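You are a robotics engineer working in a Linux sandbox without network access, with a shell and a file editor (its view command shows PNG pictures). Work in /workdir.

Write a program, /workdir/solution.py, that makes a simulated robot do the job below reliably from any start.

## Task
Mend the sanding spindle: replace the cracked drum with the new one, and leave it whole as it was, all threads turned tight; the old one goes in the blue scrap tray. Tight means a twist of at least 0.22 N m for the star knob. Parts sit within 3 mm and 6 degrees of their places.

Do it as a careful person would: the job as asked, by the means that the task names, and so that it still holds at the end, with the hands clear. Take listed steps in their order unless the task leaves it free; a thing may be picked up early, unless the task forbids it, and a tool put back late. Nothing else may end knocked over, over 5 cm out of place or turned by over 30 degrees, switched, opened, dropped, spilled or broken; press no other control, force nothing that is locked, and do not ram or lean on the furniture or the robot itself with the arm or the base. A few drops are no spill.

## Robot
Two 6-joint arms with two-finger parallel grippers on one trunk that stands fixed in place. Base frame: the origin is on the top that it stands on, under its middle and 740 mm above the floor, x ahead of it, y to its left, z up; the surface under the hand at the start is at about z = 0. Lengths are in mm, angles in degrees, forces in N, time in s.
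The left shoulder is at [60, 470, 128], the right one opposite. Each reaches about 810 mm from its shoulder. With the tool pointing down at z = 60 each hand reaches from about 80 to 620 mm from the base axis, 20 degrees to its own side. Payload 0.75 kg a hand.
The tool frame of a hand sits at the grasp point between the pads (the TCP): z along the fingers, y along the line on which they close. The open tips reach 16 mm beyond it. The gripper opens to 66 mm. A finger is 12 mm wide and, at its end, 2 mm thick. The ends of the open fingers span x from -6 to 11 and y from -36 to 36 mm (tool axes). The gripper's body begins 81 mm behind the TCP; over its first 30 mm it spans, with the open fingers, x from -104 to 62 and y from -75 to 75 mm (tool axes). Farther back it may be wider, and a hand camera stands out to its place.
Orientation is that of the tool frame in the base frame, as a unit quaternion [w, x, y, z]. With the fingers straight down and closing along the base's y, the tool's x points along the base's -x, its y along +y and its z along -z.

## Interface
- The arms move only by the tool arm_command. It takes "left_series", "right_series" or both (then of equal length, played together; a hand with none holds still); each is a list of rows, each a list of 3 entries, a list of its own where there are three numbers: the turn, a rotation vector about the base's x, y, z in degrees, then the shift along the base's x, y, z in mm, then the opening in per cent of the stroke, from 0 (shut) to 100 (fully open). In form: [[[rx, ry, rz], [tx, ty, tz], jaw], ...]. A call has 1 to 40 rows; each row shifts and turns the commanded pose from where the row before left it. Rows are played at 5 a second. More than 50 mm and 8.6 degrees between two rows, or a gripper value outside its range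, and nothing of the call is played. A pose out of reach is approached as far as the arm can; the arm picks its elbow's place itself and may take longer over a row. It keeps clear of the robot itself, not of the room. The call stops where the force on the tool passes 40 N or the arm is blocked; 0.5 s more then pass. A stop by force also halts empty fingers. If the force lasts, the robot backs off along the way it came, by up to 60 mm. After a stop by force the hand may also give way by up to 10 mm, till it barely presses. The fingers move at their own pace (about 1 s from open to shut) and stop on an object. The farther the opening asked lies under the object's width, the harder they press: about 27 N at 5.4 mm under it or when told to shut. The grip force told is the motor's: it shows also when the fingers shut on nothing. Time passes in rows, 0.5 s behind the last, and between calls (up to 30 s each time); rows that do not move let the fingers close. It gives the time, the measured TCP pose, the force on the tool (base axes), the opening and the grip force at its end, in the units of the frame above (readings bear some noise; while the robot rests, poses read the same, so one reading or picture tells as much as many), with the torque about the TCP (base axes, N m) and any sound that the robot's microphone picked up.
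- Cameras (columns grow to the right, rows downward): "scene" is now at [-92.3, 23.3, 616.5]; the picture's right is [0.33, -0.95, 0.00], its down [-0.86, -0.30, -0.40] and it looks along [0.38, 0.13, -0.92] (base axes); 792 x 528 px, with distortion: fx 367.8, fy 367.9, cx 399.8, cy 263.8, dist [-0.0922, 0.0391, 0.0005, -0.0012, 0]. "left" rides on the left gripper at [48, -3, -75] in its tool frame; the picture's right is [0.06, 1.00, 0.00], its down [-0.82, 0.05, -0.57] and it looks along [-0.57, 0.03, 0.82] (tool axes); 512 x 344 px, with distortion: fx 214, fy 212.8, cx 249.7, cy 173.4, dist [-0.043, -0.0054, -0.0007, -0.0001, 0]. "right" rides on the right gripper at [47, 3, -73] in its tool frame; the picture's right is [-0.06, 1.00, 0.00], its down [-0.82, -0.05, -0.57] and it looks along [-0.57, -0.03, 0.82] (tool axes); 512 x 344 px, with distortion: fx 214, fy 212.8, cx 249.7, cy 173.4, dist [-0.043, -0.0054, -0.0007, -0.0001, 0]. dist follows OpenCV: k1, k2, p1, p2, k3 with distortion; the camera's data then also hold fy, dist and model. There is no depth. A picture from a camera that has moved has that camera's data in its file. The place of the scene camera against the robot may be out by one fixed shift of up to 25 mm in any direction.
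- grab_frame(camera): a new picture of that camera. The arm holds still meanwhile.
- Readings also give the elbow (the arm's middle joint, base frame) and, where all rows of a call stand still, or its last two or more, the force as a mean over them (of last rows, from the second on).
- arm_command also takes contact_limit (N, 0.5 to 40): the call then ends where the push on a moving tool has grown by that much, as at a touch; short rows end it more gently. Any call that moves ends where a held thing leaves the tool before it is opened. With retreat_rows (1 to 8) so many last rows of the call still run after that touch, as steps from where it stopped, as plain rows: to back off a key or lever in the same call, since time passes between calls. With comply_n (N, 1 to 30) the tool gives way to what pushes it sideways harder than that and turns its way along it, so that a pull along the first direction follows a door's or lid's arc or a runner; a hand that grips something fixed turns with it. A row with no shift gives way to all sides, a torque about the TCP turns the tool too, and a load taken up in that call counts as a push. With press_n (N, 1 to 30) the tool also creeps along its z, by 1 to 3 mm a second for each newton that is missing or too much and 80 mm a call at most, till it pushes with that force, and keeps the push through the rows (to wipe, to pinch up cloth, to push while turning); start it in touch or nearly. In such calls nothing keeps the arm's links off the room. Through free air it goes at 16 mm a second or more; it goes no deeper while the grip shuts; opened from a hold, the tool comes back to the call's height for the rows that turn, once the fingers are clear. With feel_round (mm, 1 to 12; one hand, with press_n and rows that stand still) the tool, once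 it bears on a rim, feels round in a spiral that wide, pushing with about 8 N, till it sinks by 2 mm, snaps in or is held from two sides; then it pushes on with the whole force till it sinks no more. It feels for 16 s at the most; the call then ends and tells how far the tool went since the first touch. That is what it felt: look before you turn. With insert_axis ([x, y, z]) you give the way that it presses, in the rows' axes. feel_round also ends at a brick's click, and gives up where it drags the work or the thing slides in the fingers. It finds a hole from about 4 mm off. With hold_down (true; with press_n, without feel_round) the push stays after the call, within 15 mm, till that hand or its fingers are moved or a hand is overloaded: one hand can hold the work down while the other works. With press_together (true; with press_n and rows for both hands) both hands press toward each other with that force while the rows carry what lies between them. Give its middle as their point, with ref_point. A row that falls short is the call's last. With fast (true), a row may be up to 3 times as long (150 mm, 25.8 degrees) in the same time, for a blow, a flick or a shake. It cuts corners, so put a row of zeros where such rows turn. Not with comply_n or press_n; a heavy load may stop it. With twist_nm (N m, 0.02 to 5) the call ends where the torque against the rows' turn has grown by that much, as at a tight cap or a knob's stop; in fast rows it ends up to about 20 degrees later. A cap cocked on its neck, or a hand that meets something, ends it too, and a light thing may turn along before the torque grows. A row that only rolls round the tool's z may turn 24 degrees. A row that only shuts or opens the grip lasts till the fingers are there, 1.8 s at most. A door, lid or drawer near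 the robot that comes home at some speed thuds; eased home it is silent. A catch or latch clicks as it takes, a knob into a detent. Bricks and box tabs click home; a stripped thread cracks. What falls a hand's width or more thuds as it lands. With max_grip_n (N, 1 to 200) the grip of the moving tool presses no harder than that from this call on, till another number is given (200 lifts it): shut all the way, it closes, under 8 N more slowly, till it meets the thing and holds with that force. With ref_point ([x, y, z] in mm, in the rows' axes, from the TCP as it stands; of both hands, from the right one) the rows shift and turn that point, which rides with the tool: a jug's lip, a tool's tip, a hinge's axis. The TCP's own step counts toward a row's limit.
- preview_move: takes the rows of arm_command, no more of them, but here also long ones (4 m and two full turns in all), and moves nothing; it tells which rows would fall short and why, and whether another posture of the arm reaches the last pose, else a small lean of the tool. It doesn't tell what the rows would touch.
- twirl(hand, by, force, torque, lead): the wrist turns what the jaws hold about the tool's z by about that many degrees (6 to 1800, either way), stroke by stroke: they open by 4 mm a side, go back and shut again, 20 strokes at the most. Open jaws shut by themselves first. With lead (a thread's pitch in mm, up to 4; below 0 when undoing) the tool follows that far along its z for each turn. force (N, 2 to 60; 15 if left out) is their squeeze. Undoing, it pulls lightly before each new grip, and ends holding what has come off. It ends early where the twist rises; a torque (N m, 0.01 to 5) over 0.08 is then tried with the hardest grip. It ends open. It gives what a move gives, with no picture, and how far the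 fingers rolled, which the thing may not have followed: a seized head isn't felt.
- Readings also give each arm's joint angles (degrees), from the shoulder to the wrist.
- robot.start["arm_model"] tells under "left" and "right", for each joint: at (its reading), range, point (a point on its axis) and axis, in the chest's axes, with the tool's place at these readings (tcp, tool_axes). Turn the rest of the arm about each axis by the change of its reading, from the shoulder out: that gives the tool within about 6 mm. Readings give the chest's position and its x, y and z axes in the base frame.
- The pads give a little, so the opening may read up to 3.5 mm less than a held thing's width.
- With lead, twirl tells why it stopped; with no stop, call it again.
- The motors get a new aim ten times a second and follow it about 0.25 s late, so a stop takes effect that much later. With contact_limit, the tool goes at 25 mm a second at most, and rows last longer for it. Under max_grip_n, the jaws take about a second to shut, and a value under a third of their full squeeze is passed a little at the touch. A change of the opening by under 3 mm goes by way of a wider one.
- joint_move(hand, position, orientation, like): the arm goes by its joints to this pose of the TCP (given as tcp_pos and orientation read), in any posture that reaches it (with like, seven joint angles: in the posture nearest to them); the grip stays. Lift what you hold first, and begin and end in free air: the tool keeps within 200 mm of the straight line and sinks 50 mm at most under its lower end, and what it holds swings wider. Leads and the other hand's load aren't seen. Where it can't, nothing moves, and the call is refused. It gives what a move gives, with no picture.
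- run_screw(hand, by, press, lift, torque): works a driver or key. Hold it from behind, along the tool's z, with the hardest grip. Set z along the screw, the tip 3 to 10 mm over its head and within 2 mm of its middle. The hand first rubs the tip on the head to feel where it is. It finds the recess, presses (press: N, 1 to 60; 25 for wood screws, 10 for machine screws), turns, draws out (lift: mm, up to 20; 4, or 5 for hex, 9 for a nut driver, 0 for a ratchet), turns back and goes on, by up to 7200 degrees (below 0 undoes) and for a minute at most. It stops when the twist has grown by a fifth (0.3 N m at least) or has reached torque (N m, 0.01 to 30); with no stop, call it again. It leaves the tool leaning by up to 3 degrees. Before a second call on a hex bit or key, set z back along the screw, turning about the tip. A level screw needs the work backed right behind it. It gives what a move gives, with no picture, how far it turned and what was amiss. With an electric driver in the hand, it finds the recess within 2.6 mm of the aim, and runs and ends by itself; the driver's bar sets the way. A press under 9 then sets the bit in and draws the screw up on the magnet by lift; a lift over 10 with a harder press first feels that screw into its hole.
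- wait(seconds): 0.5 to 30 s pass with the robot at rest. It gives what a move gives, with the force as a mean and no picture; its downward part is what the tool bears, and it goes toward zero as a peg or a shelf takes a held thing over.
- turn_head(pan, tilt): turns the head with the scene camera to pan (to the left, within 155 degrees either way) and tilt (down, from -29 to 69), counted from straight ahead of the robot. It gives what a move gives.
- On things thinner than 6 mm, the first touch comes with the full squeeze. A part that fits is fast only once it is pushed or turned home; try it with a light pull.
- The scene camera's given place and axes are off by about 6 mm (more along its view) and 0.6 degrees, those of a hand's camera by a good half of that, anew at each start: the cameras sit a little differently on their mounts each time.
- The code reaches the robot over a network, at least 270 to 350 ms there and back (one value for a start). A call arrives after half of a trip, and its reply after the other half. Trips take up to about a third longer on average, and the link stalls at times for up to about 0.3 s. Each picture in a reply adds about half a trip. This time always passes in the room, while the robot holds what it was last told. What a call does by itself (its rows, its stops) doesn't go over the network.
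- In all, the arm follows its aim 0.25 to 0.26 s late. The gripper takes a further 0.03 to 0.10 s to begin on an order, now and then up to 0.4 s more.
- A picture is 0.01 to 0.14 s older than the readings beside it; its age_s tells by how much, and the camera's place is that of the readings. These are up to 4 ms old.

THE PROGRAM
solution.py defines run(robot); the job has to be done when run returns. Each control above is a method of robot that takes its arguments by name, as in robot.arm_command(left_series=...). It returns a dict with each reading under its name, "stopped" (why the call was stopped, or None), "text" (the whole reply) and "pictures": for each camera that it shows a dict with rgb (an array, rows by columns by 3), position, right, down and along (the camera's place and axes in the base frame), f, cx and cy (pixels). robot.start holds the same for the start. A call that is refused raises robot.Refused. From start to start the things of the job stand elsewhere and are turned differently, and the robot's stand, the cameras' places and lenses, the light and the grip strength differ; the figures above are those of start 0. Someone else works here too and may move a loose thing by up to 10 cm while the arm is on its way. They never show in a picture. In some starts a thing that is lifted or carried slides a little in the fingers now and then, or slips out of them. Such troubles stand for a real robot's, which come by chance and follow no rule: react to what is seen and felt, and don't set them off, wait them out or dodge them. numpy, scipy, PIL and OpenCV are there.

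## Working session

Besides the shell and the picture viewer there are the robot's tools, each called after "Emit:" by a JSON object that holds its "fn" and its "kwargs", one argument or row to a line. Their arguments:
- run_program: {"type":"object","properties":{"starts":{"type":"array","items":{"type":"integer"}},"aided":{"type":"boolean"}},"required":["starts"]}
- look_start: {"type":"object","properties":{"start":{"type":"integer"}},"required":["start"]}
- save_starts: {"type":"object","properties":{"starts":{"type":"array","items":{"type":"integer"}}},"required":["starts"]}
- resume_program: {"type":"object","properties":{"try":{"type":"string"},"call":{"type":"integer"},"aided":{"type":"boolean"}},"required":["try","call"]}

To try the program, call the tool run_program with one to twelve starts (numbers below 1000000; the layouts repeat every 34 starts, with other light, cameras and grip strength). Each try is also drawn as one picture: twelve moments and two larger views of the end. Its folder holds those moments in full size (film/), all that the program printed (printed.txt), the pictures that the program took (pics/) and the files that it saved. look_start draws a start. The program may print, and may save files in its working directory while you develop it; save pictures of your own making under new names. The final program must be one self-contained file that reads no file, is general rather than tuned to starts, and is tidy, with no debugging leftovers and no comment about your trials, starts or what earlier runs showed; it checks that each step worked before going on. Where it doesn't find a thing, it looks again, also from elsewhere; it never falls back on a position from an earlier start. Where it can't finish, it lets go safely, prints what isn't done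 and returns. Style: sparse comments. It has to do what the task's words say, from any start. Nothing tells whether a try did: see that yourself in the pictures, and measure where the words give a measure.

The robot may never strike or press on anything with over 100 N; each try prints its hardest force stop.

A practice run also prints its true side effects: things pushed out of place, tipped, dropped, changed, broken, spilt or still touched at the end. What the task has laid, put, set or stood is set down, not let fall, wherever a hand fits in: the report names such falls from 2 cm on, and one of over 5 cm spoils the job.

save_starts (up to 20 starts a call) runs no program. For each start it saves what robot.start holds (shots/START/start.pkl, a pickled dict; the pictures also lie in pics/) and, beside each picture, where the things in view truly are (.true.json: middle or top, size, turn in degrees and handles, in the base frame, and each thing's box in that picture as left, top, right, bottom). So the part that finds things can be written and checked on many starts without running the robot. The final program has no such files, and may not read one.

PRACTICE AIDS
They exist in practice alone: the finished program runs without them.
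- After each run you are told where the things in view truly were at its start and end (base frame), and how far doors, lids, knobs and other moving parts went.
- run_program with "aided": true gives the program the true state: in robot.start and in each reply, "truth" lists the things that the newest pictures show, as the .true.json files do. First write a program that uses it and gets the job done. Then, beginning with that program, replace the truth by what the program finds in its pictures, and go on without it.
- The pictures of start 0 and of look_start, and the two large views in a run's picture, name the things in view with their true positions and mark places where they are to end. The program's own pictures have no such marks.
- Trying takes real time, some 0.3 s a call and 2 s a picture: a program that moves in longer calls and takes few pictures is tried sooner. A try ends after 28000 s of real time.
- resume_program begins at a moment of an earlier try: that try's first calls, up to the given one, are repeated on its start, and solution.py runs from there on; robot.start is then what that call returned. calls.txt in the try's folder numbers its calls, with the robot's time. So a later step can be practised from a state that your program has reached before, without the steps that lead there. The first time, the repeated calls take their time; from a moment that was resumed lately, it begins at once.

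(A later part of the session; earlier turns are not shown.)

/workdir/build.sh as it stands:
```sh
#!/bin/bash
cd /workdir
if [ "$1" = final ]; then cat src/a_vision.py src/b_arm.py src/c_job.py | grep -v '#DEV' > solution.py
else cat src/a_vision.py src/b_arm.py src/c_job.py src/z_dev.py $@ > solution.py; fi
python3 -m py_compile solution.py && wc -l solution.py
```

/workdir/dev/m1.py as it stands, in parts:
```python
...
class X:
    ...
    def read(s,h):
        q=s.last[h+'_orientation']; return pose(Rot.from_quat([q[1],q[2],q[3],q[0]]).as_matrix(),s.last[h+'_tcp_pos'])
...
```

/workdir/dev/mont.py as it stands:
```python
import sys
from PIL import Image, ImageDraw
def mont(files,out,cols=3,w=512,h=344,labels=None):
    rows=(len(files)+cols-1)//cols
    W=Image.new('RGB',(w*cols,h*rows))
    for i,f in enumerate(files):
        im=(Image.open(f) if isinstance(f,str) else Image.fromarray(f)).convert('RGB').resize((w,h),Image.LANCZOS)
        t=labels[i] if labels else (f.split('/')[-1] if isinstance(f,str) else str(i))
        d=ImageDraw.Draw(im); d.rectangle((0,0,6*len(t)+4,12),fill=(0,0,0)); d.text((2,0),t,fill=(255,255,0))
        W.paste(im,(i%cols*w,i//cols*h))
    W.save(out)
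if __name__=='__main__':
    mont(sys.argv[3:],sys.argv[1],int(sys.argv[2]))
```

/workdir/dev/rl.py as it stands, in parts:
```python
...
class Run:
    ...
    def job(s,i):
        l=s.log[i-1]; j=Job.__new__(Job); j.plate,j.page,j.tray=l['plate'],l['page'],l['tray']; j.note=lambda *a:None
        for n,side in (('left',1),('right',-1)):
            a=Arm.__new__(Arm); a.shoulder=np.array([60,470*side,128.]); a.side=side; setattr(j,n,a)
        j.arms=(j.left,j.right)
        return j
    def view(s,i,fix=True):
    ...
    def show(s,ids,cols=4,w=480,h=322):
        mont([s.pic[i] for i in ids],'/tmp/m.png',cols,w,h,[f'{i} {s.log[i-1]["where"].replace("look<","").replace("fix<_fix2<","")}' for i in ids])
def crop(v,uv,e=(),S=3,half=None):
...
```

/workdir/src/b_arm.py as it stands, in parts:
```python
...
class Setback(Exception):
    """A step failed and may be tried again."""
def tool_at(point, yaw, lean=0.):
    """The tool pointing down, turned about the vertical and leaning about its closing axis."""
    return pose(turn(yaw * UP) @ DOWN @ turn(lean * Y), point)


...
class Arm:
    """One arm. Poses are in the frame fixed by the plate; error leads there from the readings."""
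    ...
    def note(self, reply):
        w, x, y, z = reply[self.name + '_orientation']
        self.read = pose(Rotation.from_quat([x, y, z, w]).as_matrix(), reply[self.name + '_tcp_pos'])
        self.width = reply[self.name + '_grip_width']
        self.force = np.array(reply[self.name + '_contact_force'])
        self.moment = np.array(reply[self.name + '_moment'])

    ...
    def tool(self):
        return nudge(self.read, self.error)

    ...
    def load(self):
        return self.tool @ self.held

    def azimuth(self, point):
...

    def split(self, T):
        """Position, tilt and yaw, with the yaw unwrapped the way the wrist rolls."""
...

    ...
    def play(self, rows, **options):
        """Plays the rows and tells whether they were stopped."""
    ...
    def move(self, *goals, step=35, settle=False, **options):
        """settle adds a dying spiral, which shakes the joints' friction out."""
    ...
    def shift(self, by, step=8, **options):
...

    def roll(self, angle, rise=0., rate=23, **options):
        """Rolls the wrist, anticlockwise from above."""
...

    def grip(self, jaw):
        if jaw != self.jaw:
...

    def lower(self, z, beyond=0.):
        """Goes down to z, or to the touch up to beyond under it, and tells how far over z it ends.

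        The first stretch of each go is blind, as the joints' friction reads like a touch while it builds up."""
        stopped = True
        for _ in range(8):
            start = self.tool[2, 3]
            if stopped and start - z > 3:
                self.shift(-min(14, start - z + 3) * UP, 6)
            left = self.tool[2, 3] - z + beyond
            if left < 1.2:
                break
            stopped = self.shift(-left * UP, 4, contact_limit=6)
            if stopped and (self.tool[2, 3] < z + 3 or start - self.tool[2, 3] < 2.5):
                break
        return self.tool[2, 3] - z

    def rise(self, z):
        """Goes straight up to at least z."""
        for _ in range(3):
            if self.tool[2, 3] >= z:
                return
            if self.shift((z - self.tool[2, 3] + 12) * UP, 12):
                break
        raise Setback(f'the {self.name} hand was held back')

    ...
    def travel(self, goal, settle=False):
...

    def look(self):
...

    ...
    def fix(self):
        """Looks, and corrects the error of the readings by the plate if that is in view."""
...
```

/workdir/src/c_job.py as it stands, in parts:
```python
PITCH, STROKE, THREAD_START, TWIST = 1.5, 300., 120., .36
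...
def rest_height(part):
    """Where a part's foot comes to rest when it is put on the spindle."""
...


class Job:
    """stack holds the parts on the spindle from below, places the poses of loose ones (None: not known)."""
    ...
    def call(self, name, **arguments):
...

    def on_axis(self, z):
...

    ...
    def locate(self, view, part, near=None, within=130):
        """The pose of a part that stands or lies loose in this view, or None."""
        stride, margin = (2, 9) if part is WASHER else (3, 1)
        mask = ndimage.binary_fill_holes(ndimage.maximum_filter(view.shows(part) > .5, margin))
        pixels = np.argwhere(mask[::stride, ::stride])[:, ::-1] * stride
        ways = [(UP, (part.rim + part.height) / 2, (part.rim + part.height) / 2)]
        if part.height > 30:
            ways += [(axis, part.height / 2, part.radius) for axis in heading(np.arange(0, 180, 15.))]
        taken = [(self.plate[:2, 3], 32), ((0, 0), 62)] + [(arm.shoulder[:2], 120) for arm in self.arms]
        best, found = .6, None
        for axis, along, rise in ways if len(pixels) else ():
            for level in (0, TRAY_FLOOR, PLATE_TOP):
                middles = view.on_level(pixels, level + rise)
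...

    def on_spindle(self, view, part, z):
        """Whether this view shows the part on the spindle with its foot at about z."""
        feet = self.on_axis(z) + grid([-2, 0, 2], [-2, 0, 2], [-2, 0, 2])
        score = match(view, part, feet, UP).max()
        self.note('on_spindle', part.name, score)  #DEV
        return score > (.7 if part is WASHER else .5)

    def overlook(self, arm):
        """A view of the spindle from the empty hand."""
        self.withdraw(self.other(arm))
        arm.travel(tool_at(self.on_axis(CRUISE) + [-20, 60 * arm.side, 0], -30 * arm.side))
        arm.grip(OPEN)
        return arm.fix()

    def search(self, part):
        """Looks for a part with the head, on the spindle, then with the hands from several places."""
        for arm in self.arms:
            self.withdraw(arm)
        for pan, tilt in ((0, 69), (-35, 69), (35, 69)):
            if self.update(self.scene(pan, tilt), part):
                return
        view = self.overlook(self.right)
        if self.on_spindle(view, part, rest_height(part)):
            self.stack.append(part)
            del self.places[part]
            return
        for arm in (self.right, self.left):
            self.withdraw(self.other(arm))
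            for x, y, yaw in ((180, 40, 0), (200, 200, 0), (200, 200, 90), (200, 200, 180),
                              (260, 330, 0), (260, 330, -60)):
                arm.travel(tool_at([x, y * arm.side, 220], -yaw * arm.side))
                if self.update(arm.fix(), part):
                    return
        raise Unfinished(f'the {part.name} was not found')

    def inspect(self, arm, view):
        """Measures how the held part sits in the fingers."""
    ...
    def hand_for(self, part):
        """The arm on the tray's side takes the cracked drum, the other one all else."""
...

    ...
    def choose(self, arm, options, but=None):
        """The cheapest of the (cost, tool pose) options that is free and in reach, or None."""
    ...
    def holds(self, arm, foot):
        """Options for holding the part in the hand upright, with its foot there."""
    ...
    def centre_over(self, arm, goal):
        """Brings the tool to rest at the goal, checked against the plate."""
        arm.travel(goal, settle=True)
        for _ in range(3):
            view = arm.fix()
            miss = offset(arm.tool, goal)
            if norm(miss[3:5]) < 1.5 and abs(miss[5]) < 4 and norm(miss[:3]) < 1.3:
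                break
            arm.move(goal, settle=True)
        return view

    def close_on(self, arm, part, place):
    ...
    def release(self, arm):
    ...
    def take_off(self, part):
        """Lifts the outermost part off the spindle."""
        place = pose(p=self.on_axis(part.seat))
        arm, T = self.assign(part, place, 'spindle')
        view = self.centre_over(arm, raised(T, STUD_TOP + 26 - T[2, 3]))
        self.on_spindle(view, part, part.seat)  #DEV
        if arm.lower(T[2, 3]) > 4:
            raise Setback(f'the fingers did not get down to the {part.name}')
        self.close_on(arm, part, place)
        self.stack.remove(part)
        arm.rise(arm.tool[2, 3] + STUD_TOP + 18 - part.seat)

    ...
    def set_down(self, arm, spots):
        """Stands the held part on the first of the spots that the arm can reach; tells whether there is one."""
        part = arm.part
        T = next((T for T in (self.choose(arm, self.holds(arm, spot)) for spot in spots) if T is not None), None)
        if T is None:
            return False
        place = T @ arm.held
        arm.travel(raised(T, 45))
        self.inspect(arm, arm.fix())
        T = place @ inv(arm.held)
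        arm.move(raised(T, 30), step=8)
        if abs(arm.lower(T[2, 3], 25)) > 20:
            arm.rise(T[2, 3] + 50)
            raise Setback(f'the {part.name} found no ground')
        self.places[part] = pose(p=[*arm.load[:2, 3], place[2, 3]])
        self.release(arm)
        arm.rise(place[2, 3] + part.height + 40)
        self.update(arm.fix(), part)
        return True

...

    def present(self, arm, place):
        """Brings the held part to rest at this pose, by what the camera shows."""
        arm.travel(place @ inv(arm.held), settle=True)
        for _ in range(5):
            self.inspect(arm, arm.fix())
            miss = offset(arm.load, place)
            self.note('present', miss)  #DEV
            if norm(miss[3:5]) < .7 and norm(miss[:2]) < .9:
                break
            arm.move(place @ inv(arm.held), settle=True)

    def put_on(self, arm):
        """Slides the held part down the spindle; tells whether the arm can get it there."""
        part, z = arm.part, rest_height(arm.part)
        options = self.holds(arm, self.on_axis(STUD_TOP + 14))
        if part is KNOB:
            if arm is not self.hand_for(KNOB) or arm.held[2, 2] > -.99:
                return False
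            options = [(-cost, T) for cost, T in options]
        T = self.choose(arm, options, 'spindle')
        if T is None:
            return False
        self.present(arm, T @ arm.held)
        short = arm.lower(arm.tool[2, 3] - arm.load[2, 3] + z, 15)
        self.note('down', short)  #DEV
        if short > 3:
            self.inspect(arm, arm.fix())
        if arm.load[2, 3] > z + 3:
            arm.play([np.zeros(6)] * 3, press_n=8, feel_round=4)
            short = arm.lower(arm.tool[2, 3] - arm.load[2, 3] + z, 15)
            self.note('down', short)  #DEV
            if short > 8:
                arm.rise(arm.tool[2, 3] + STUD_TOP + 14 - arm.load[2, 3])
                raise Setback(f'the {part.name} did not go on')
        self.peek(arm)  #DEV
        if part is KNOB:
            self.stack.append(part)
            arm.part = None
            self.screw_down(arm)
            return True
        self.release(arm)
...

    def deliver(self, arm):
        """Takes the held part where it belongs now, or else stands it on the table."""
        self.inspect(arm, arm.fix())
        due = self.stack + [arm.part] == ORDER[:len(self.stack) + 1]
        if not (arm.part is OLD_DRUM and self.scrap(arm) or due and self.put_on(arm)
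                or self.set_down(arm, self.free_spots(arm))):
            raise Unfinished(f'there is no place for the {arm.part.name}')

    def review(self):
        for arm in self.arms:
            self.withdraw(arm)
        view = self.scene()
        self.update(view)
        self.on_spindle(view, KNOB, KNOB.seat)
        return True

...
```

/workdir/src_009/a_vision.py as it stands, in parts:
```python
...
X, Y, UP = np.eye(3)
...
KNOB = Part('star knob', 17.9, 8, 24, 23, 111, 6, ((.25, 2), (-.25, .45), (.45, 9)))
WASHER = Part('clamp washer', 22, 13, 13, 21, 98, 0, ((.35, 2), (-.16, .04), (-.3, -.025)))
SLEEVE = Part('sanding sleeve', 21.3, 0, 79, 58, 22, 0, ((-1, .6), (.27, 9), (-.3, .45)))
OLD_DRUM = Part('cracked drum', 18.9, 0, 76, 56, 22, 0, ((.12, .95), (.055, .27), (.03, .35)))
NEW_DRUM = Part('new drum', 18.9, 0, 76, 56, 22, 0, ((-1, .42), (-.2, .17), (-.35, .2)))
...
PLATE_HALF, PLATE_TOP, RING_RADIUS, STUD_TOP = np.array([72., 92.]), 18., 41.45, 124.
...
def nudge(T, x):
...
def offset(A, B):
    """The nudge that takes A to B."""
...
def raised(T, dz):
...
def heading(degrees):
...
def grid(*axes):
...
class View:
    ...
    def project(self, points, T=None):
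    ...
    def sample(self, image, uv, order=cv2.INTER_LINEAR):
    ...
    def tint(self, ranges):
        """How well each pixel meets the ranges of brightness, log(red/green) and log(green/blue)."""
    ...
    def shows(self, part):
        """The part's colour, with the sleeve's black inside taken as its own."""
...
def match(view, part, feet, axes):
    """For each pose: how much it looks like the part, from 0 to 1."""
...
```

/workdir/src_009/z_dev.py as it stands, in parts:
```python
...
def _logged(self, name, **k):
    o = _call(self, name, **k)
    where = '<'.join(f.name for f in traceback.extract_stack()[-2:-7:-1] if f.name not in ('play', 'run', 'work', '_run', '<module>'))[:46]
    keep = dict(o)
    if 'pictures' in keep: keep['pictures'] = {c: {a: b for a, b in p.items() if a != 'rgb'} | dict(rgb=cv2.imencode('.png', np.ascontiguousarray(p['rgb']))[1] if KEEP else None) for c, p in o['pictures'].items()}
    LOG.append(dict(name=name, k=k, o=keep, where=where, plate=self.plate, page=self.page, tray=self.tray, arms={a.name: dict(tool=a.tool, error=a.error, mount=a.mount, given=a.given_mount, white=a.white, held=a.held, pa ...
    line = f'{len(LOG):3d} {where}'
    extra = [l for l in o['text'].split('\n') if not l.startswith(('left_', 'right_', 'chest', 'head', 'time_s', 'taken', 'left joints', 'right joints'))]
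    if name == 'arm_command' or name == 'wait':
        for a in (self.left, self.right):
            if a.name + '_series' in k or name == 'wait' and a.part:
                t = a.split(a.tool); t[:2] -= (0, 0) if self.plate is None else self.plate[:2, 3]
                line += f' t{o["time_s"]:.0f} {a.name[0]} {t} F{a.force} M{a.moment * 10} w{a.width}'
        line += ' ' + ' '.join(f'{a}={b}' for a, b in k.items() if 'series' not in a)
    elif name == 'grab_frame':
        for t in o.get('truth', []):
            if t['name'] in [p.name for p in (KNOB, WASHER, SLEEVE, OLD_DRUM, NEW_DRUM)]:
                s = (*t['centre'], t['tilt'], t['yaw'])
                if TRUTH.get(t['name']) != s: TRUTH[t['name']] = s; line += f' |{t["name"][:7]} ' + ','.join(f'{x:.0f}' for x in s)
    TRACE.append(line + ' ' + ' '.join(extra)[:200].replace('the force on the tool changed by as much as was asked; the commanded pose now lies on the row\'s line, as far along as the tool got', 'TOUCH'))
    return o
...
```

```bash
cd /workdir && grep -B14 -A8 "SETBACK" runs/011_start8/trace.txt | grep -v "can_pass" | sed 's/<deliver[<a-z]*//; s/look<fix<_fix2/fix/' | cut -c1-250; echo; grep "screw_down" runs/011_start8/trace.txt | sed 's/<deliver[<a-z]*//; s/look<fix<_fix2/fix/' | cut -c1-250
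```

```text
192 move<travel<pick<step t410 r [ -76.0 -230.1   51.0   -0.6    0.1   70.1] F[-0.2  0.5 -1.6] M[ 0.5 -0.6  0.3] w65.5  
193 fix<pick<step  fix [  1.4  -1.8   3.5 -16.7   1.5  -2.5]
        locate star knob [ 148.0 -189.6   -1.7] [0.0 0.0 1.0] 0.98 0.98
        locate clamp washer [  86.7 -254.3   -0.4] [-0.0  0.0  1.0] 0.86 0.95
194 move<pick<step t416 r [ -75.3 -227.1   44.0   -0.1    0.2   70.2] F[ 0.3  2.0 -1.9] M[ 0.2 -0.2  0.4] w65.5  
195 shift<lower<pick<step t417 r [ -74.8 -223.8   33.0    0.4   -0.0   70.2] F[0.6 0.7 6.3] M[-3.2  0.5  1.2] w65.5  
196 shift<lower<pick<step t419 r [ -74.6 -223.2   20.6    0.4   -0.0   70.1] F[-0.3  0.5  5.5] M[-3.3  0.3  0.6] w65.5 contact_limit=6 
197 grip<close_on<pick<step t420 r [ -75.1 -224.2   19.2    0.5    0.1   70.1] F[-0.8 -1.3  2.5] M[ 2.9 -0.8 -0.6] w43.2  
198 shift<rise<pick<step t422 r [ -77.0 -230.4   50.5   -0.8    0.5   70.0] F[ 0.4 -0.4 -8.3] M[ 3.1 -0.2 -0.3] w43.2  
199 fix |clamp w 100,-255,38,1,92  fix [  1.5  -1.9   3.6 -16.5   1.3  -2.6]
        inspect clamp washer [ 0.7  0.4 -0.0  0.1 -0.4 -0.0] 0.84
201 move<travel<present<put_on t426 r [ -75.9 -222.2  195.0   -0.9    0.5   68.6] F[2.2 7.9 3.2] M[-1.1 -0.3  0.2] w0.0  stopped in row 8 (right hand): the held thing left the tool; the commanded pose is now the measured one
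202 move<travel<present<put_on t427 r [ -76.2 -222.6  194.6   -1.0    0.6   68.8] F[2.4 8.4 2.5] M[-2.3 -0.1 -0.3] w0.0 seconds=0.8 
        SETBACK the clamp washer slipped out of the fingers
203 move<travel<withdraw<search t431 r [  32.4 -307.5  287.6   -0.1   -0.4    1.0] F[-5.0 -3.5 -7.8] M[ 2.9 -1.9  0.5] w0.0  
204 grip<withdraw<search<step t433 r [  32.9 -307.7  288.0   -0.5   -0.3    0.6] F[-4.0 -3.1 -7.5] M[ 1.8 -2.7 -0.1] w66.0  
205 scene<search<step 
206 scene<search<step |clamp w 76,-246,7,0,90 
        locate star knob [ 147.4 -190.2   -0.3] [-0.0 -0.0  1.0] 0.91 0.83
        locate cracked drum [100.6 244.8   3.4] [-0.0 -0.0  1.0] 0.78 0.51
        locate clamp washer [  59.9 -250.8   -0.0] [-0.0  0.0  1.0] 0.96 1.00
208 move<travel<pick<step t439 r [-104.6 -225.1  173.8    0.8   -0.3   70.4] F[0.6 2.0 4.8] M[-3.1  0.4  0.0] w66.0  
209 fix<pick<step  fix [  1.7  -1.9   3.0 -17.0   1.8  -1.7]
        locate star knob [ 149.4 -190.8   -1.6] [0.0 0.0 1.0] 0.96 0.92
        locate clamp washer [  60.3 -251.6   -0.8] [-0.0  0.0  1.0] 0.98 1.00
210 move<travel<pick<step t445 r [-103.7 -228.7   44.4   -0.0   -0.3   70.4] F[0.8 0.1 0.1] M[-2.2  0.2  0.6] w66.0  
211 fix<pick<step  fix [  1.7  -1.7   3.6 -17.5   1.7  -3.1]
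        locate star knob [ 146.6 -190.2   -1.6] [-0.0 -0.0  1.0] 0.88 0.77
        SETBACK the clamp washer is no longer where it was
212 move<travel<withdraw<search t451 r [  35.2 -302.8  288.2   -0.0   -0.2    0.6] F[-4.0 -3.7 -7.6] M[ 1.9 -2.9  0.0] w66.0  
213 scene<search<step 
214 scene<search<step 
        locate star knob [ 147.3 -190.1   -0.2] [-0.0 -0.0  1.0] 0.91 0.85
        locate cracked drum [100.6 244.7   3.5] [-0.0 -0.0  1.0] 0.78 0.51
        locate clamp washer [  59.9 -250.8   -0.1] [-0.0 -0.0  1.0] 0.96 1.00
216 move<travel<pick<step t457 r [-102.2 -221.2  173.4    0.6    0.1   70.0] F[0.5 0.6 4.5] M[-2.9 -0.9  0.5] w66.0  

281 shift<screw_down<put_on t602 r [ -3.4   0.6 140.4  -0.6   1.1 179.4] F[ 2.4  7.6 13.3] M[-5.1  0.8  0.3] w37.2  
282 roll<screw_down<put_on t606 r [  2.6  -4.3 138.4  -2.5   2.3 -73.0] F[ 1.4 -6.9 11.2] M[ 2.8 -0.8  0.5] w37.2 twist_nm=0.3 
283 look<<lambda><screw_down<put_on |star kn 180,-20,131,0,154 
284 grip<screw_down<put_on t607 r [ -2.7   1.6 136.6  -1.6   2.4 -72.8] F[0.1 2.5 5.2] M[-3.3 -0.1  0.6] w56.2  
285 roll<screw_down<put_on t611 r [ -4.9  -0.3 125.6  -2.0   2.3 226.4] F[-1.0 -2.2 -4.2] M[ 1.3 -1.2  0.0] w56.2  
286 grip<screw_down<put_on t613 r [ -0.8  -1.2 126.0  -1.9   2.2 226.4] F[2.4 1.5 0.4] M[-0.2  0.9 -0.1] w43.2  
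287 roll<screw_down<put_on t617 r [-10.8  10.3 127.4  -1.0   2.2 -42.3] F[-0.9 -3.4  0.8] M[ 4.5  0.9 -0.5] w31.2 twist_nm=0.3 stopped in row 14 (right hand): the torque grew by the amount asked; the commanded pose is now the measured one
288 look<<lambda><screw_down<put_on |new dru 180,-20,60,0,165 |sanding 180,-20,61,0,-87 |clamp w 180,-20,106,5,84 |star kn 180,-20,130,0,5 
289 grip<screw_down<put_on t619 r [ -9.5   9.8 127.4  -1.1   2.5 -42.2] F[-0.2  0.2 -0.9] M[ 2.3 -1.4 -0.2] w55.9  
290 grip<release<screw_down<put_on t620 r [ -9.0   9.6 127.4  -1.1   2.2 -42.3] F[-0.1  0.0  0.4] M[ 2.1  0.3 -0.2] w66.0  
291 shift<rise<screw_down<put_on t622 r [ -8.9   9.8 173.0  -2.1   2.4 -42.0] F[-1.5 -5.0 -6.2] M[ 2.9 -0.9  0.0] w66.0  
```

```bash
cd /workdir && sed -n '1,3p;266,271p' runs/011_start1/calls.txt | cut -c1-150; wc -l runs/011_start1/calls.txt; python3 - <<'E'
import sys; sys.path.insert(0,'dev')
from rl import *
r=Run('011_start8'); ims=[]
for i in (193,211):
    v=r.view(i); j=r.job(i); j.note=print; print(i,j.locate(v,WASHER))
    feet=grid(np.arange(45,100,1.5),np.arange(-270,-235,1.5),[0]); s=match(v,WASHER,feet,UP); print(s.max(),feet[s.argmax()])
    ims+=[r.pic[i],(v.shows(WASHER)*255).astype(np.uint8)[...,None].repeat(3,2)]
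r1=Run('011_start1'); ims+=[r1.pic[245],r1.pic[216]]
mont(ims,'/tmp/m.png',2,512,344,['']*6)
E
```

```text
1 2.5 s arm_command
2 2.8 s grab_frame
3 5.8 s arm_command
266 579.2 s arm_command
267 580.9 s arm_command
268 582.5 s wait
269 582.8 s grab_frame
270 584.0 s arm_command
271 587.2 s arm_command
293 runs/011_start1/calls.txt
locate clamp washer [  86.7 -254.3   -0.4] [-0.0  0.0  1.0] 0.86222005 0.953125
193 [[   1.0    0.0   -0.0   86.7]
 [   0.0    1.0    0.0 -254.3]
 [   0.0   -0.0    1.0   -0.4]
 [   0.0    0.0    0.0    1.0]]
0.85712683 [  87.0 -255.0    0.0]
211 None
0.8293936 [  60.0 -252.0    0.0]
```

View /tmp/m.png

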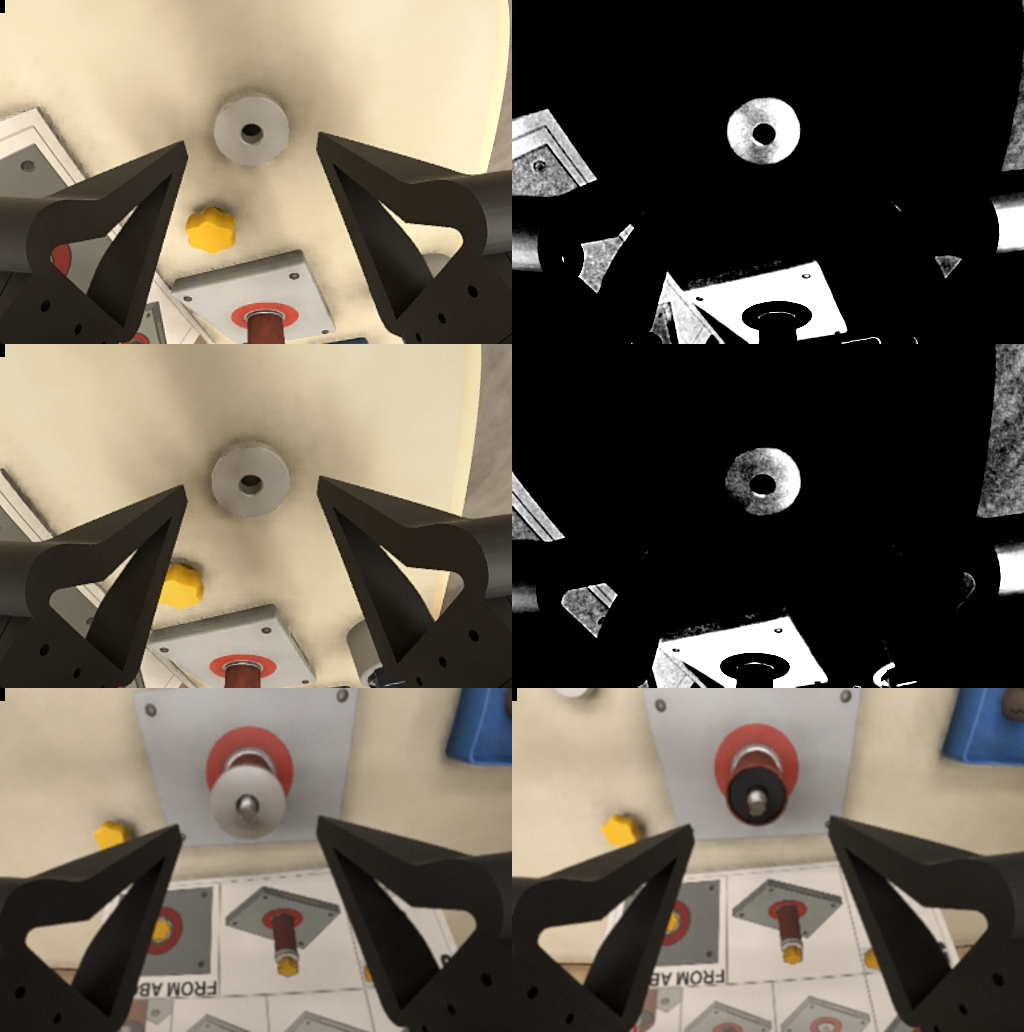

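```bash
cd /workdir && python3 - <<'E'
s=open('src/b_arm.py').read()
a=s.index("    def lower"); b=s.index("    def rise")
s=s[:a]+'''    def lower(self, goal, beyond=0.):
        """Steers down to the goal, or to the touch up to beyond under it, and tells how far over it it ends.

        Each go begins blind, as the joints' friction reads like a touch while it builds up."""
        blind, start = True, self.tool[2, 3]
        for _ in range(24):
            miss = offset(self.tool, goal)
            if beyond - miss[5] < 1.2:
                break
            blind = blind and -miss[5] > 3
            drop = min(13, 3 - miss[5]) if blind else min(18, beyond - miss[5])
            count = int(np.ceil(drop / 4.5))
            step = np.r_[.7 * miss[:2], 0, .7 * miss[3:5], -drop] / count
            blind = self.play([step] * count, **({} if blind else dict(contact_limit=6)))
            if blind:
                if self.tool[2, 3] < goal[2, 3] + 3 or start - self.tool[2, 3] < 2.5:
                    break
                start = self.tool[2, 3]
        return self.tool[2, 3] - goal[2, 3]

'''+s[b:]
open('src/b_arm.py','w').write(s)

s=open('src/c_job.py').read()
s=s.replace("""        stride, margin = (2, 9) if part is WASHER else (3, 1)
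        mask = ndimage.binary_fill_holes(ndimage.maximum_filter(view.shows(part) > .5, margin))
""","""        stride, margin, least = (2, 21, .25) if part is WASHER else (3, 1, .5)
        mask = ndimage.binary_fill_holes(ndimage.maximum_filter(view.shows(part) > least, margin))
""")
a=s.index("    def on_spindle"); b=s.index("    def overlook")
s=s[:a]+'''    def on_spindle(self, view, part):
        """Whether the part's colour shows where it would sit. The washer mirrors, but it hides the drum."""
        if part is WASHER:
            return SLEEVE in self.stack and not self.on_spindle(view, self.stack[0])
        if part is SLEEVE:
            dx, dy, _ = view.eye - self.on_axis(0)
            around = part.radius * heading(np.degrees(np.arctan2(dy, dx)) + np.arange(-40, 41, 10))
            points = np.concatenate([self.on_axis(z) + around for z in (55, 65, 75)])
        else:
            points = self.on_axis(part.seat + part.height) + 12.5 * heading(np.arange(0, 360, 15.))
        share = view.sample(view.tint(part.tint), view.project(points)).mean()
        self.note('on_spindle', part.name, share)  #DEV
        return share > .5

'''+s[b:]
s=s.replace("if self.on_spindle(view, part, rest_height(part)):","if self.on_spindle(view, part):")
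s=s.replace("""        self.on_spindle(view, part, part.seat)  #DEV
""","").replace("        view = self.centre_over(arm, raised(T, STUD_TOP + 26","        self.centre_over(arm, raised(T, STUD_TOP + 26")
s=s.replace("""            view = arm.fix()
            miss = offset(arm.tool, goal)""","""            arm.fix()
            miss = offset(arm.tool, goal)""").replace("""            arm.move(goal, settle=True)
        return view
""","""            arm.move(goal, settle=True)
""")
s=s.replace("arm.lower(T[2, 3]) >","arm.lower(T) >").replace("arm.lower(T[2, 3], 25)","arm.lower(T, 25)")
a=s.index("    def present"); b=s.index("    def deliver")
s=s[:a]+'''    def present(self, arm, place):
        """Brings the held part to rest at this pose, by what the camera shows."""
        arm.travel(place @ inv(arm.held), settle=True)
        for tries_left in range(5, -1, -1):
            self.inspect(arm, arm.fix())
            miss = offset(arm.load, place)
            self.note('present', miss)  #DEV
            if norm(miss[3:5]) < 1.2 and norm(miss[:2]) < 1.2 or not tries_left:
                break
            arm.move(place @ inv(arm.held), settle=True)

    def put_on(self, arm):
        """Slides the held part down the spindle; tells whether the arm can get it there."""
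        part, z = arm.part, rest_height(arm.part)
        options = self.holds(arm, self.on_axis(STUD_TOP + 14))
        if part is KNOB:
            if arm is not self.hand_for(KNOB) or arm.held[2, 2] > -.99:
                return False
            options = [(-cost, T) for cost, T in options]
        T = self.choose(arm, options, 'spindle')
        if T is None:
            return False
        above = T @ arm.held
        seat = raised(above, z - above[2, 3])
        self.present(arm, above)
        short = arm.lower(seat @ inv(arm.held), 15)
        self.note('down', short)  #DEV
        if short > 4:
            self.inspect(arm, arm.fix())
        if arm.load[2, 3] > z + 4:
            arm.play([np.zeros(6)] * 3, press_n=8, feel_round=4)
            short = arm.lower(seat @ inv(arm.held), 15)
            self.note('down', short)  #DEV
            if short > 8:
                arm.rise(T[2, 3])
                raise Setback(f'the {part.name} did not go on')
        self.peek(arm)  #DEV
        if part is KNOB:
            self.start_thread(arm)
        self.release(arm)
        self.stack.append(part)
        arm.rise(STUD_TOP + 30)
        if not self.on_spindle(self.overlook(arm), part):
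            self.places[self.stack.pop()] = None
            raise Setback(f'the {part.name} is not on the spindle')
        return True

'''+s[b:]
s=s.replace("self.on_spindle(view, KNOB, KNOB.seat)","self.on_spindle(view, KNOB)")
open('src/c_job.py','w').write(s)

s=open('src/z_dev.py').read()
s=s.replace("plate=self.plate, page","stack=[p.name for p in self.stack], places={p.name: T for p, T in self.places.items()}, plate=self.plate, page").replace("held=a.held,","held=a.held, aim=a.aim, jaw=a.jaw, span=a.span, fixed=a.fixed, shoulder=a.shoulder,")
open('src/z_dev.py','w').write(s)
E
cat > dev/mkresume.py <<'E'
# usage: mkresume.py RUN CALL [stack names,...] -> src/y_resume.py
import sys,pickle,base64,numpy as np
log=pickle.load(open(f'/workdir/runs/{sys.argv[1]}/log.pkl','rb')); i=int(sys.argv[2]); l=dict(log[min(i,len(log)-1)]); l.pop('o'); l.pop('k')
if len(sys.argv)>3: l['stack']=sys.argv[3].split(','); l.setdefault('places',{})
for n,a in l['arms'].items(): a['jaw']=next((x['k'][n+'_series'][-1][2] for x in log[:i][::-1] if x['name']=='arm_command' and n+'_series' in x['k']),100.)
def conv(x):
    if isinstance(x,np.ndarray): return ('A',x.tolist())
    if isinstance(x,dict): return {k:conv(v) for k,v in x.items()}
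    if isinstance(x,np.generic): return x.item()
    return x
open('/workdir/src/y_resume.py','w').write('STATE = '+repr(conv(l))+'''
def _un(x):
    if isinstance(x, tuple): return np.array(x[1])
    if isinstance(x, dict): return {k: _un(v) for k, v in x.items()}
    return x
def resumed(robot):
    S = _un(STATE); P = {p.name: p for p in (KNOB, WASHER, SLEEVE, OLD_DRUM, NEW_DRUM)}
    j = Job.__new__(Job); j.robot = robot; j.plate, j.tray, j.page = S['plate'], S['tray'], S['page']
    j.stack = [P[n] for n in S['stack']]; j.places = {P[n]: T for n, T in S['places'].items()}; j.tight = False
    o = robot.wait(seconds=.5)
    for n, side in (('left', 1), ('right', -1)):
        a = Arm.__new__(Arm); s = S['arms'][n]; a.job, a.name, a.side = j, n, side; a.note(o)
        a.shoulder = s.get('shoulder', np.array([60, 470 * side, 128.])); a.rest = tool_at([200, 330 * side, 290], 0)
        a.aim, a.error, a.jaw = a.read.copy(), s['error'], s['jaw']; a.given_mount, a.mount, a.white, a.fixed = s['given'], s['mount'], s['white'], True
        a.part, a.held, a.span = s['part'] and P[s['part']], s['held'], a.width; setattr(j, n, a)
    j.arms = j.left, j.right
    return j
''')
E
python3 dev/mkresume.py 011_start1 269 "new drum,sanding sleeve,clamp washer"
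cat > src/x_exp.py <<'E'
def _run(robot):
    j = resumed(robot); arm = j.right; arm.part = None
    end = arm.azimuth(j.on_axis(0)) - STROKE / 2
    arm.shift(-7 * UP); a = end - arm.split(arm.tool)[5]; arm.roll(a, PITCH * a / 360); turned = -a
    arm.shift(10 * UP)
    for stroke in range(6):
        arm.grip(85); arm.roll(STROKE)
        goal = tool_at(j.on_axis(120 - turned * PITCH / 360 + 26), end + STROKE)
        m = offset(arm.tool, goal)
        if norm(m[3:]) > 3: arm.move(goal, settle=True)
        arm.grip(0); arm.roll(-STROKE, -PITCH * STROKE / 360, twist_nm=.3); turned += STROKE; j.note('turned', turned); arm.look()
    arm.grip(85); arm.roll(STROKE); arm.move(tool_at(j.on_axis(138), end + STROKE), settle=True); arm.grip(0)
    arm.roll(-60, rate=6, twist_nm=.2); arm.look()
E
./build.sh src/y_resume.py src/x_exp.py
```

```text
1219 solution.py
```

Emit:
{"fn": "resume_program", "kwargs": {
  "try": "011_start1",
  "call": 269,
  "aided": true
}}

```text
start 1: the program ran to its end; ended at 695 s after 46 calls; force stops 0; side effects: ss knob is still touched; picture: runs/012_start1/film.png
truly, at the start (base frame, mm): new drum middle [161.0, -137.0, 38.0], turned 55.0 degrees; sanding sleeve middle [180.0, -20.0, 61.0], turned -90.0 degrees; clamp washer middle [180.0, -20.0, 105.0], turned -90.0 degrees; star knob middle [180.0, -20.0, 123.0], turned -90.0 degrees; blue scrap tray top [120.0, 250.0, 4.0], turned -90.0 degrees; leaflet middle [403.0, -12.0, 133.0], turned -87.0 degrees; scrap tray middle [120.0, 250.0, 18.0], turned -90.0 degrees
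truly, at the end (base frame, mm): new drum middle [180.0, -20.0, 60.0], turned 142.0 degrees; sanding sleeve middle [181.0, -20.0, 61.0], turned -88.0 degrees; clamp washer middle [180.0, -20.0, 105.0], turned -90.0 degrees; star knob middle [180.0, -20.0, 123.0], turned 123.0 degrees; cracked drum middle [114.0, 248.0, 42.0], turned -102.0 degrees; blue scrap tray top [120.0, 251.0, 4.0], turned -90.0 degrees; leaflet middle [403.0, -12.0, 133.0], turned -87.0 degrees; scrap tray middle [120.0, 251.0, 18.0], turned -90.0 degrees
```

```bash
cd /workdir; cut -c1-220 runs/012_start1/trace.txt; cat runs/012_start1/printed.txt; tail -3 runs/012_start1/calls.txt
```

```text
  1 shift t585 r [ -2.2  -0.7 144.9   1.7   1.7 180.1] F[ 2.6  9.6 11.0] M[-7.7  1.3  0.4] w37.4  
  2 roll t589 r [  0.0  -1.9 142.9   0.3   2.6 -74.6] F[-1.0 -0.2  6.6] M[ 0.3 -5.2  0.8] w37.4  
  3 shift t590 r [  0.0  -1.9 143.0  -0.2   2.8 -74.6] F[ -2.6  -8.4 -13.3] M[ 4.7 -7.1  0.6] w37.4  
  4 grip t591 r [ -1.5  -2.5 143.3  -0.5   3.1 -75.1] F[-1.2 -3.0 -4.0] M[ 2.0 -1.8  0.3] w56.3  
  5 roll t595 r [ -2.3  -1.5 141.5   0.2   2.8 224.3] F[ 2.0  7.9 -0.4] M[-1.6 -0.2  0.2] w56.3  
  6 move t600 r [ -0.1  -0.4 142.8  -0.6   1.1 224.4] F[0.7 7.6 0.8] M[-0.6  0.7  0.1] w56.3  
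  7 grip t601 r [ -0.5  -0.2 142.8  -0.6   1.1 224.5] F[ 2.2 10.3  3.2] M[-2.7  1.1 -0.2] w37.8  
  8 roll t604 r [ -0.5  -0.1 141.9  -1.2   2.7 -74.6] F[3.4 8.3 2.2] M[-2.3  3.1  0.5] w37.6 twist_nm=0.3 
        turned 555.65
  9 look<_run_code |new dru 180,-20,60,0,142 |sanding 181,-20,61,0,-88 |clamp w 180,-20,105,0,-90 |star kn 180,-20,130,0,-125 
 10 grip t606 r [ -0.4   0.3 139.9  -1.0   2.7 -75.0] F[ 3.6 13.4  1.6] M[-2.5  0.2  0.3] w55.6  
 11 roll t610 r [  0.6   0.6 137.1  -1.0   0.9 224.5] F[ 1.9 11.5 -0.2] M[ 0.7 -1.5  0.2] w55.6  
 12 move t614 r [ -0.1  -0.6 143.0   0.1   0.0 224.6] F[ 0.1  1.2 -2.6] M[ 1.7  0.1 -0.3] w55.6  
 13 grip t616 r [ -1.0  -0.4 143.3  -0.1  -0.0 224.8] F[-0.5  0.0  0.1] M[0.3 0.9 0.0] w37.6  
 14 roll t619 r [ -0.8  -0.2 140.9  -0.5   1.6 -74.7] F[ 3.6 11.0  4.9] M[-4.0  4.8  0.6] w37.6 twist_nm=0.3 
        turned 855.65
 15 look<_run_code |star kn 180,-20,128,0,-63 
 16 grip t621 r [ -0.8  -0.2 141.0  -0.5   1.6 -75.0] F[-0.3 -1.3 -2.4] M[ 1.6  0.5 -0.4] w56.7  
 17 roll t625 r [  0.2   1.5 137.8  -0.6  -0.4 224.3] F[ 4.1 14.5  0.8] M[-2.5 -0.4 -0.2] w56.7  
 18 move t629 r [  0.3   0.4 144.1   0.1  -0.5 224.4] F[1.0 4.0 0.5] M[ 0.4 -0.9 -0.1] w56.7  
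 19 grip t631 r [  0.0   0.6 143.6   0.3  -0.4 224.8] F[-0.1 -0.5  0.9] M[ 2.4  1.8 -0.2] w37.6  
 20 roll t635 r [ -1.4   1.2 142.8  -0.8   1.3 -74.7] F[ 2.4 10.0  6.0] M[-3.4  4.9  0.6] w37.8 twist_nm=0.3 
        turned 1155.65
 21 look<_run_code |star kn 180,-20,127,0,-2 
 22 grip t637 r [ -0.1   1.4 142.6  -0.7   1.3 -75.2] F[1.4 6.6 2.8] M[-1.6  1.8  0.2] w55.6  
 23 roll t640 r [  0.1   1.9 136.9  -0.6  -0.2 224.4] F[ 2.1 13.3  0.0] M[-2.6 -0.5  0.1] w55.6  
 24 move t645 r [  0.2   0.5 141.4   0.0   0.1 224.5] F[-0.3 -0.9 -1.4] M[ 0.6 -1.1 -0.2] w55.6  
 25 grip t647 r [  0.3   0.7 141.4   0.1   0.2 224.7] F[-1.4 -5.1 -0.3] M[2.8 2.1 0.1] w37.6  
 26 roll t650 r [ -1.2   1.3 140.7  -0.4   1.7 -74.7] F[ 3.7 11.7  7.4] M[-2.7  4.7  0.6] w37.8 twist_nm=0.3 
        turned 1455.65
 27 look<_run_code |star kn 180,-20,126,0,59 
 28 grip t652 r [ -0.9   1.1 140.6  -0.4   1.5 -75.2] F[2.0 6.4 1.7] M[0.1 1.0 0.0] w55.6  
 29 roll t656 r [  0.2   1.2 134.9  -0.7   0.2 224.5] F[ 3.3 15.5  2.3] M[-2.5 -0.6  0.3] w55.6  
 30 move t660 r [  0.2  -0.8 137.9  -0.1   0.1 224.7] F[ 2.8 11.3  1.7] M[-1.9  0.7 -0.2] w55.6  
 31 grip t661 r [ -0.6  -0.1 138.0   0.0   0.1 224.8] F[ 2.9 11.4  2.2] M[-2.4  1.3 -0.1] w37.4  
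 32 roll t665 r [ -0.8   0.4 137.3  -0.7   1.6 -74.6] F[ 2.5 13.3  5.6] M[-4.6  3.4  0.4] w37.6 twist_nm=0.3 
        turned 1755.65
 33 look<_run_code |star kn 180,-20,125,0,121 
 34 grip t667 r [ -0.7   0.4 137.3  -0.5   1.6 -75.3] F[3.0 9.8 2.7] M[-2.4  1.7  0.1] w56.5  
 35 roll t670 r [ -0.3   0.9 132.6  -0.6   0.1 224.4] F[ 4.4 15.4  1.1] M[-2.7 -0.4  0.1] w56.5  
 36 move t675 r [  1.0   0.5 139.1   0.1   0.0 224.7] F[2.2 9.9 1.6] M[-1.1 -0.5  0.4] w56.5  
 37 grip t677 r [ -0.3   0.2 138.6  -0.1  -0.0 224.7] F[2.7 8.1 0.3] M[-0.3  3.4  0.6] w37.8  
 38 roll t680 r [ -0.9   0.6 137.5  -0.8   1.7 -74.7] F[3.0 8.5 1.2] M[-1.8  3.8  0.4] w38.0 twist_nm=0.3 
        turned 2055.65
 39 look<_run_code |star kn 180,-20,123,0,-178 
 40 grip t682 r [ -0.9   0.6 137.6  -0.8   1.7 -75.0] F[0.0 1.9 0.3] M[-1.3  1.0  0.1] w55.9  
 41 roll t686 r [ -0.1   1.8 133.2  -0.9  -0.0 224.2] F[ 2.2 11.1 -1.0] M[ 0.1 -0.8 -0.1] w55.9  
 42 move t690 r [ -1.8   0.1 137.9  -0.4  -0.2 224.2] F[ 0.5  3.6 -0.5] M[-0.3 -0.2  0.4] w55.9  
 43 grip t692 r [ -1.0  -0.2 137.5  -0.4  -0.2 224.2] F[1.0 3.3 0.1] M[-2.0 -1.2  0.1] w37.6  
 44 roll t695 r [ -1.1  -0.4 137.2  -0.9  -1.4 164.6] F[-1.8 -9.1 -4.9] M[4.7 1.3 0.0] w37.6 twist_nm=0.2 
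 45 look<_run_code |star kn 180,-20,123,0,123 
313 692.1 s arm_command
314 694.9 s arm_command
315 695.2 s grab_frame
```

```bash
cd /workdir && python3 dev/mkresume.py 012_start1 45 && cat > src/x_exp.py <<'E'
def _run(robot):
    j = resumed(robot); arm = j.right; arm.part = None
    def yaw():
        o = j.call('grab_frame', camera='right'); return [t['yaw'] for t in o['truth'] if t['name'] == 'star knob']
    arm.roll(-220, rate=4, twist_nm=.12); print(yaw(), arm.split(arm.tool)[5], arm.moment)
    for k in range(22):
        arm.roll(-1.5 if k < 12 else -4, rate=2); o = j.call('wait', seconds=.6)
        print(k, yaw(), round(arm.split(arm.tool)[5], 1), round(arm.split(nudge(arm.aim, arm.error))[5], 1), arm.moment * 100, arm.width, [l for l in o['text'].split('\n') if 'sound' in l])
E
./build.sh src/y_resume.py src/x_exp.py
```

```text
1214 solution.py
```

Emit:
{"fn": "resume_program", "kwargs": {
  "try": "012_start1",
  "call": 315,
  "aided": true
}}

```text
start 1: the program ran to its end; ended at 769 s after 69 calls; force stops 0; side effects: ss knob is still touched; picture: runs/013_start1/film.png
truly, at the start (base frame, mm): new drum middle [161.0, -137.0, 38.0], turned 55.0 degrees; sanding sleeve middle [180.0, -20.0, 61.0], turned -90.0 degrees; clamp washer middle [180.0, -20.0, 105.0], turned -90.0 degrees; star knob middle [180.0, -20.0, 123.0], turned -90.0 degrees; blue scrap tray top [120.0, 250.0, 4.0], turned -90.0 degrees; leaflet middle [403.0, -12.0, 133.0], turned -87.0 degrees; scrap tray middle [120.0, 250.0, 18.0], turned -90.0 degrees
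truly, at the end (base frame, mm): sanding sleeve middle [181.0, -20.0, 61.0], turned -88.0 degrees; clamp washer middle [180.0, -20.0, 104.0], turned -90.0 degrees; star knob middle [180.0, -20.0, 123.0], turned 36.0 degrees; cracked drum middle [114.0, 248.0, 42.0], turned -102.0 degrees; blue scrap tray top [120.0, 251.0, 4.0], turned -90.0 degrees; leaflet middle [403.0, -12.0, 133.0], turned -87.0 degrees; scrap tray middle [120.0, 251.0, 18.0], turned -90.0 degrees
[60.0] 101.59472461241165 [ 0.2  0.4 -0.1]
0 [60.0] 101.8 100.1 [23.0 30.0 10.0] 37.8 []
1 [59.0] 100.7 98.6 [-45.0  59.0  20.0] 37.8 []
2 [58.0] 99.3 97.1 [-32.0  38.0  21.0] 37.8 []
3 [57.0] 97.9 95.6 [26.0 47.0 23.0] 37.8 []
4 [55.0] 96.6 94.1 [-41.0  57.0  24.0] 37.8 []
5 [54.0] 95.4 92.6 [24.0 46.0 26.0] 37.8 []
6 [53.0] 94.0 91.1 [-36.0  45.0  33.0] 37.8 []
7 [52.0] 92.7 89.6 [29.0 49.0 32.0] 37.8 []
8 [51.0] 91.5 88.1 [-39.0  59.0  36.0] 37.8 []
9 [49.0] 90.0 86.6 [31.0 52.0 39.0] 37.8 []
10 [48.0] 88.8 85.1 [-34.0  56.0  40.0] 37.8 []
11 [47.0] 87.8 83.6 [-28.0  58.0  44.0] 37.8 []
12 [44.0] 84.2 79.6 [-27.0  42.0  55.0] 37.8 []
13 [42.0] 80.5 75.6 [-16.0  54.0  60.0] 37.8 []
14 [41.0] 76.5 71.6 [18.0 43.0 62.0] 37.8 []
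15 [40.0] 72.2 67.6 [29.0 52.0 59.0] 37.8 []
16 [39.0] 68.3 63.6 [ 9.0 40.0 55.0] 37.8 []
17 [39.0] 64.3 59.6 [29.0 28.0 56.0] 37.8 []
18 [38.0] 60.3 55.6 [37.0 36.0 61.0] 37.8 []
19 [37.0] 56.8 51.6 [ 7.0 43.0 62.0] 37.8 []
20 [37.0] 52.6 47.6 [-6.0 43.0 60.0] 37.8 []
21 [36.0] 48.2 43.6 [22.0 25.0 57.0] 37.8 []
```

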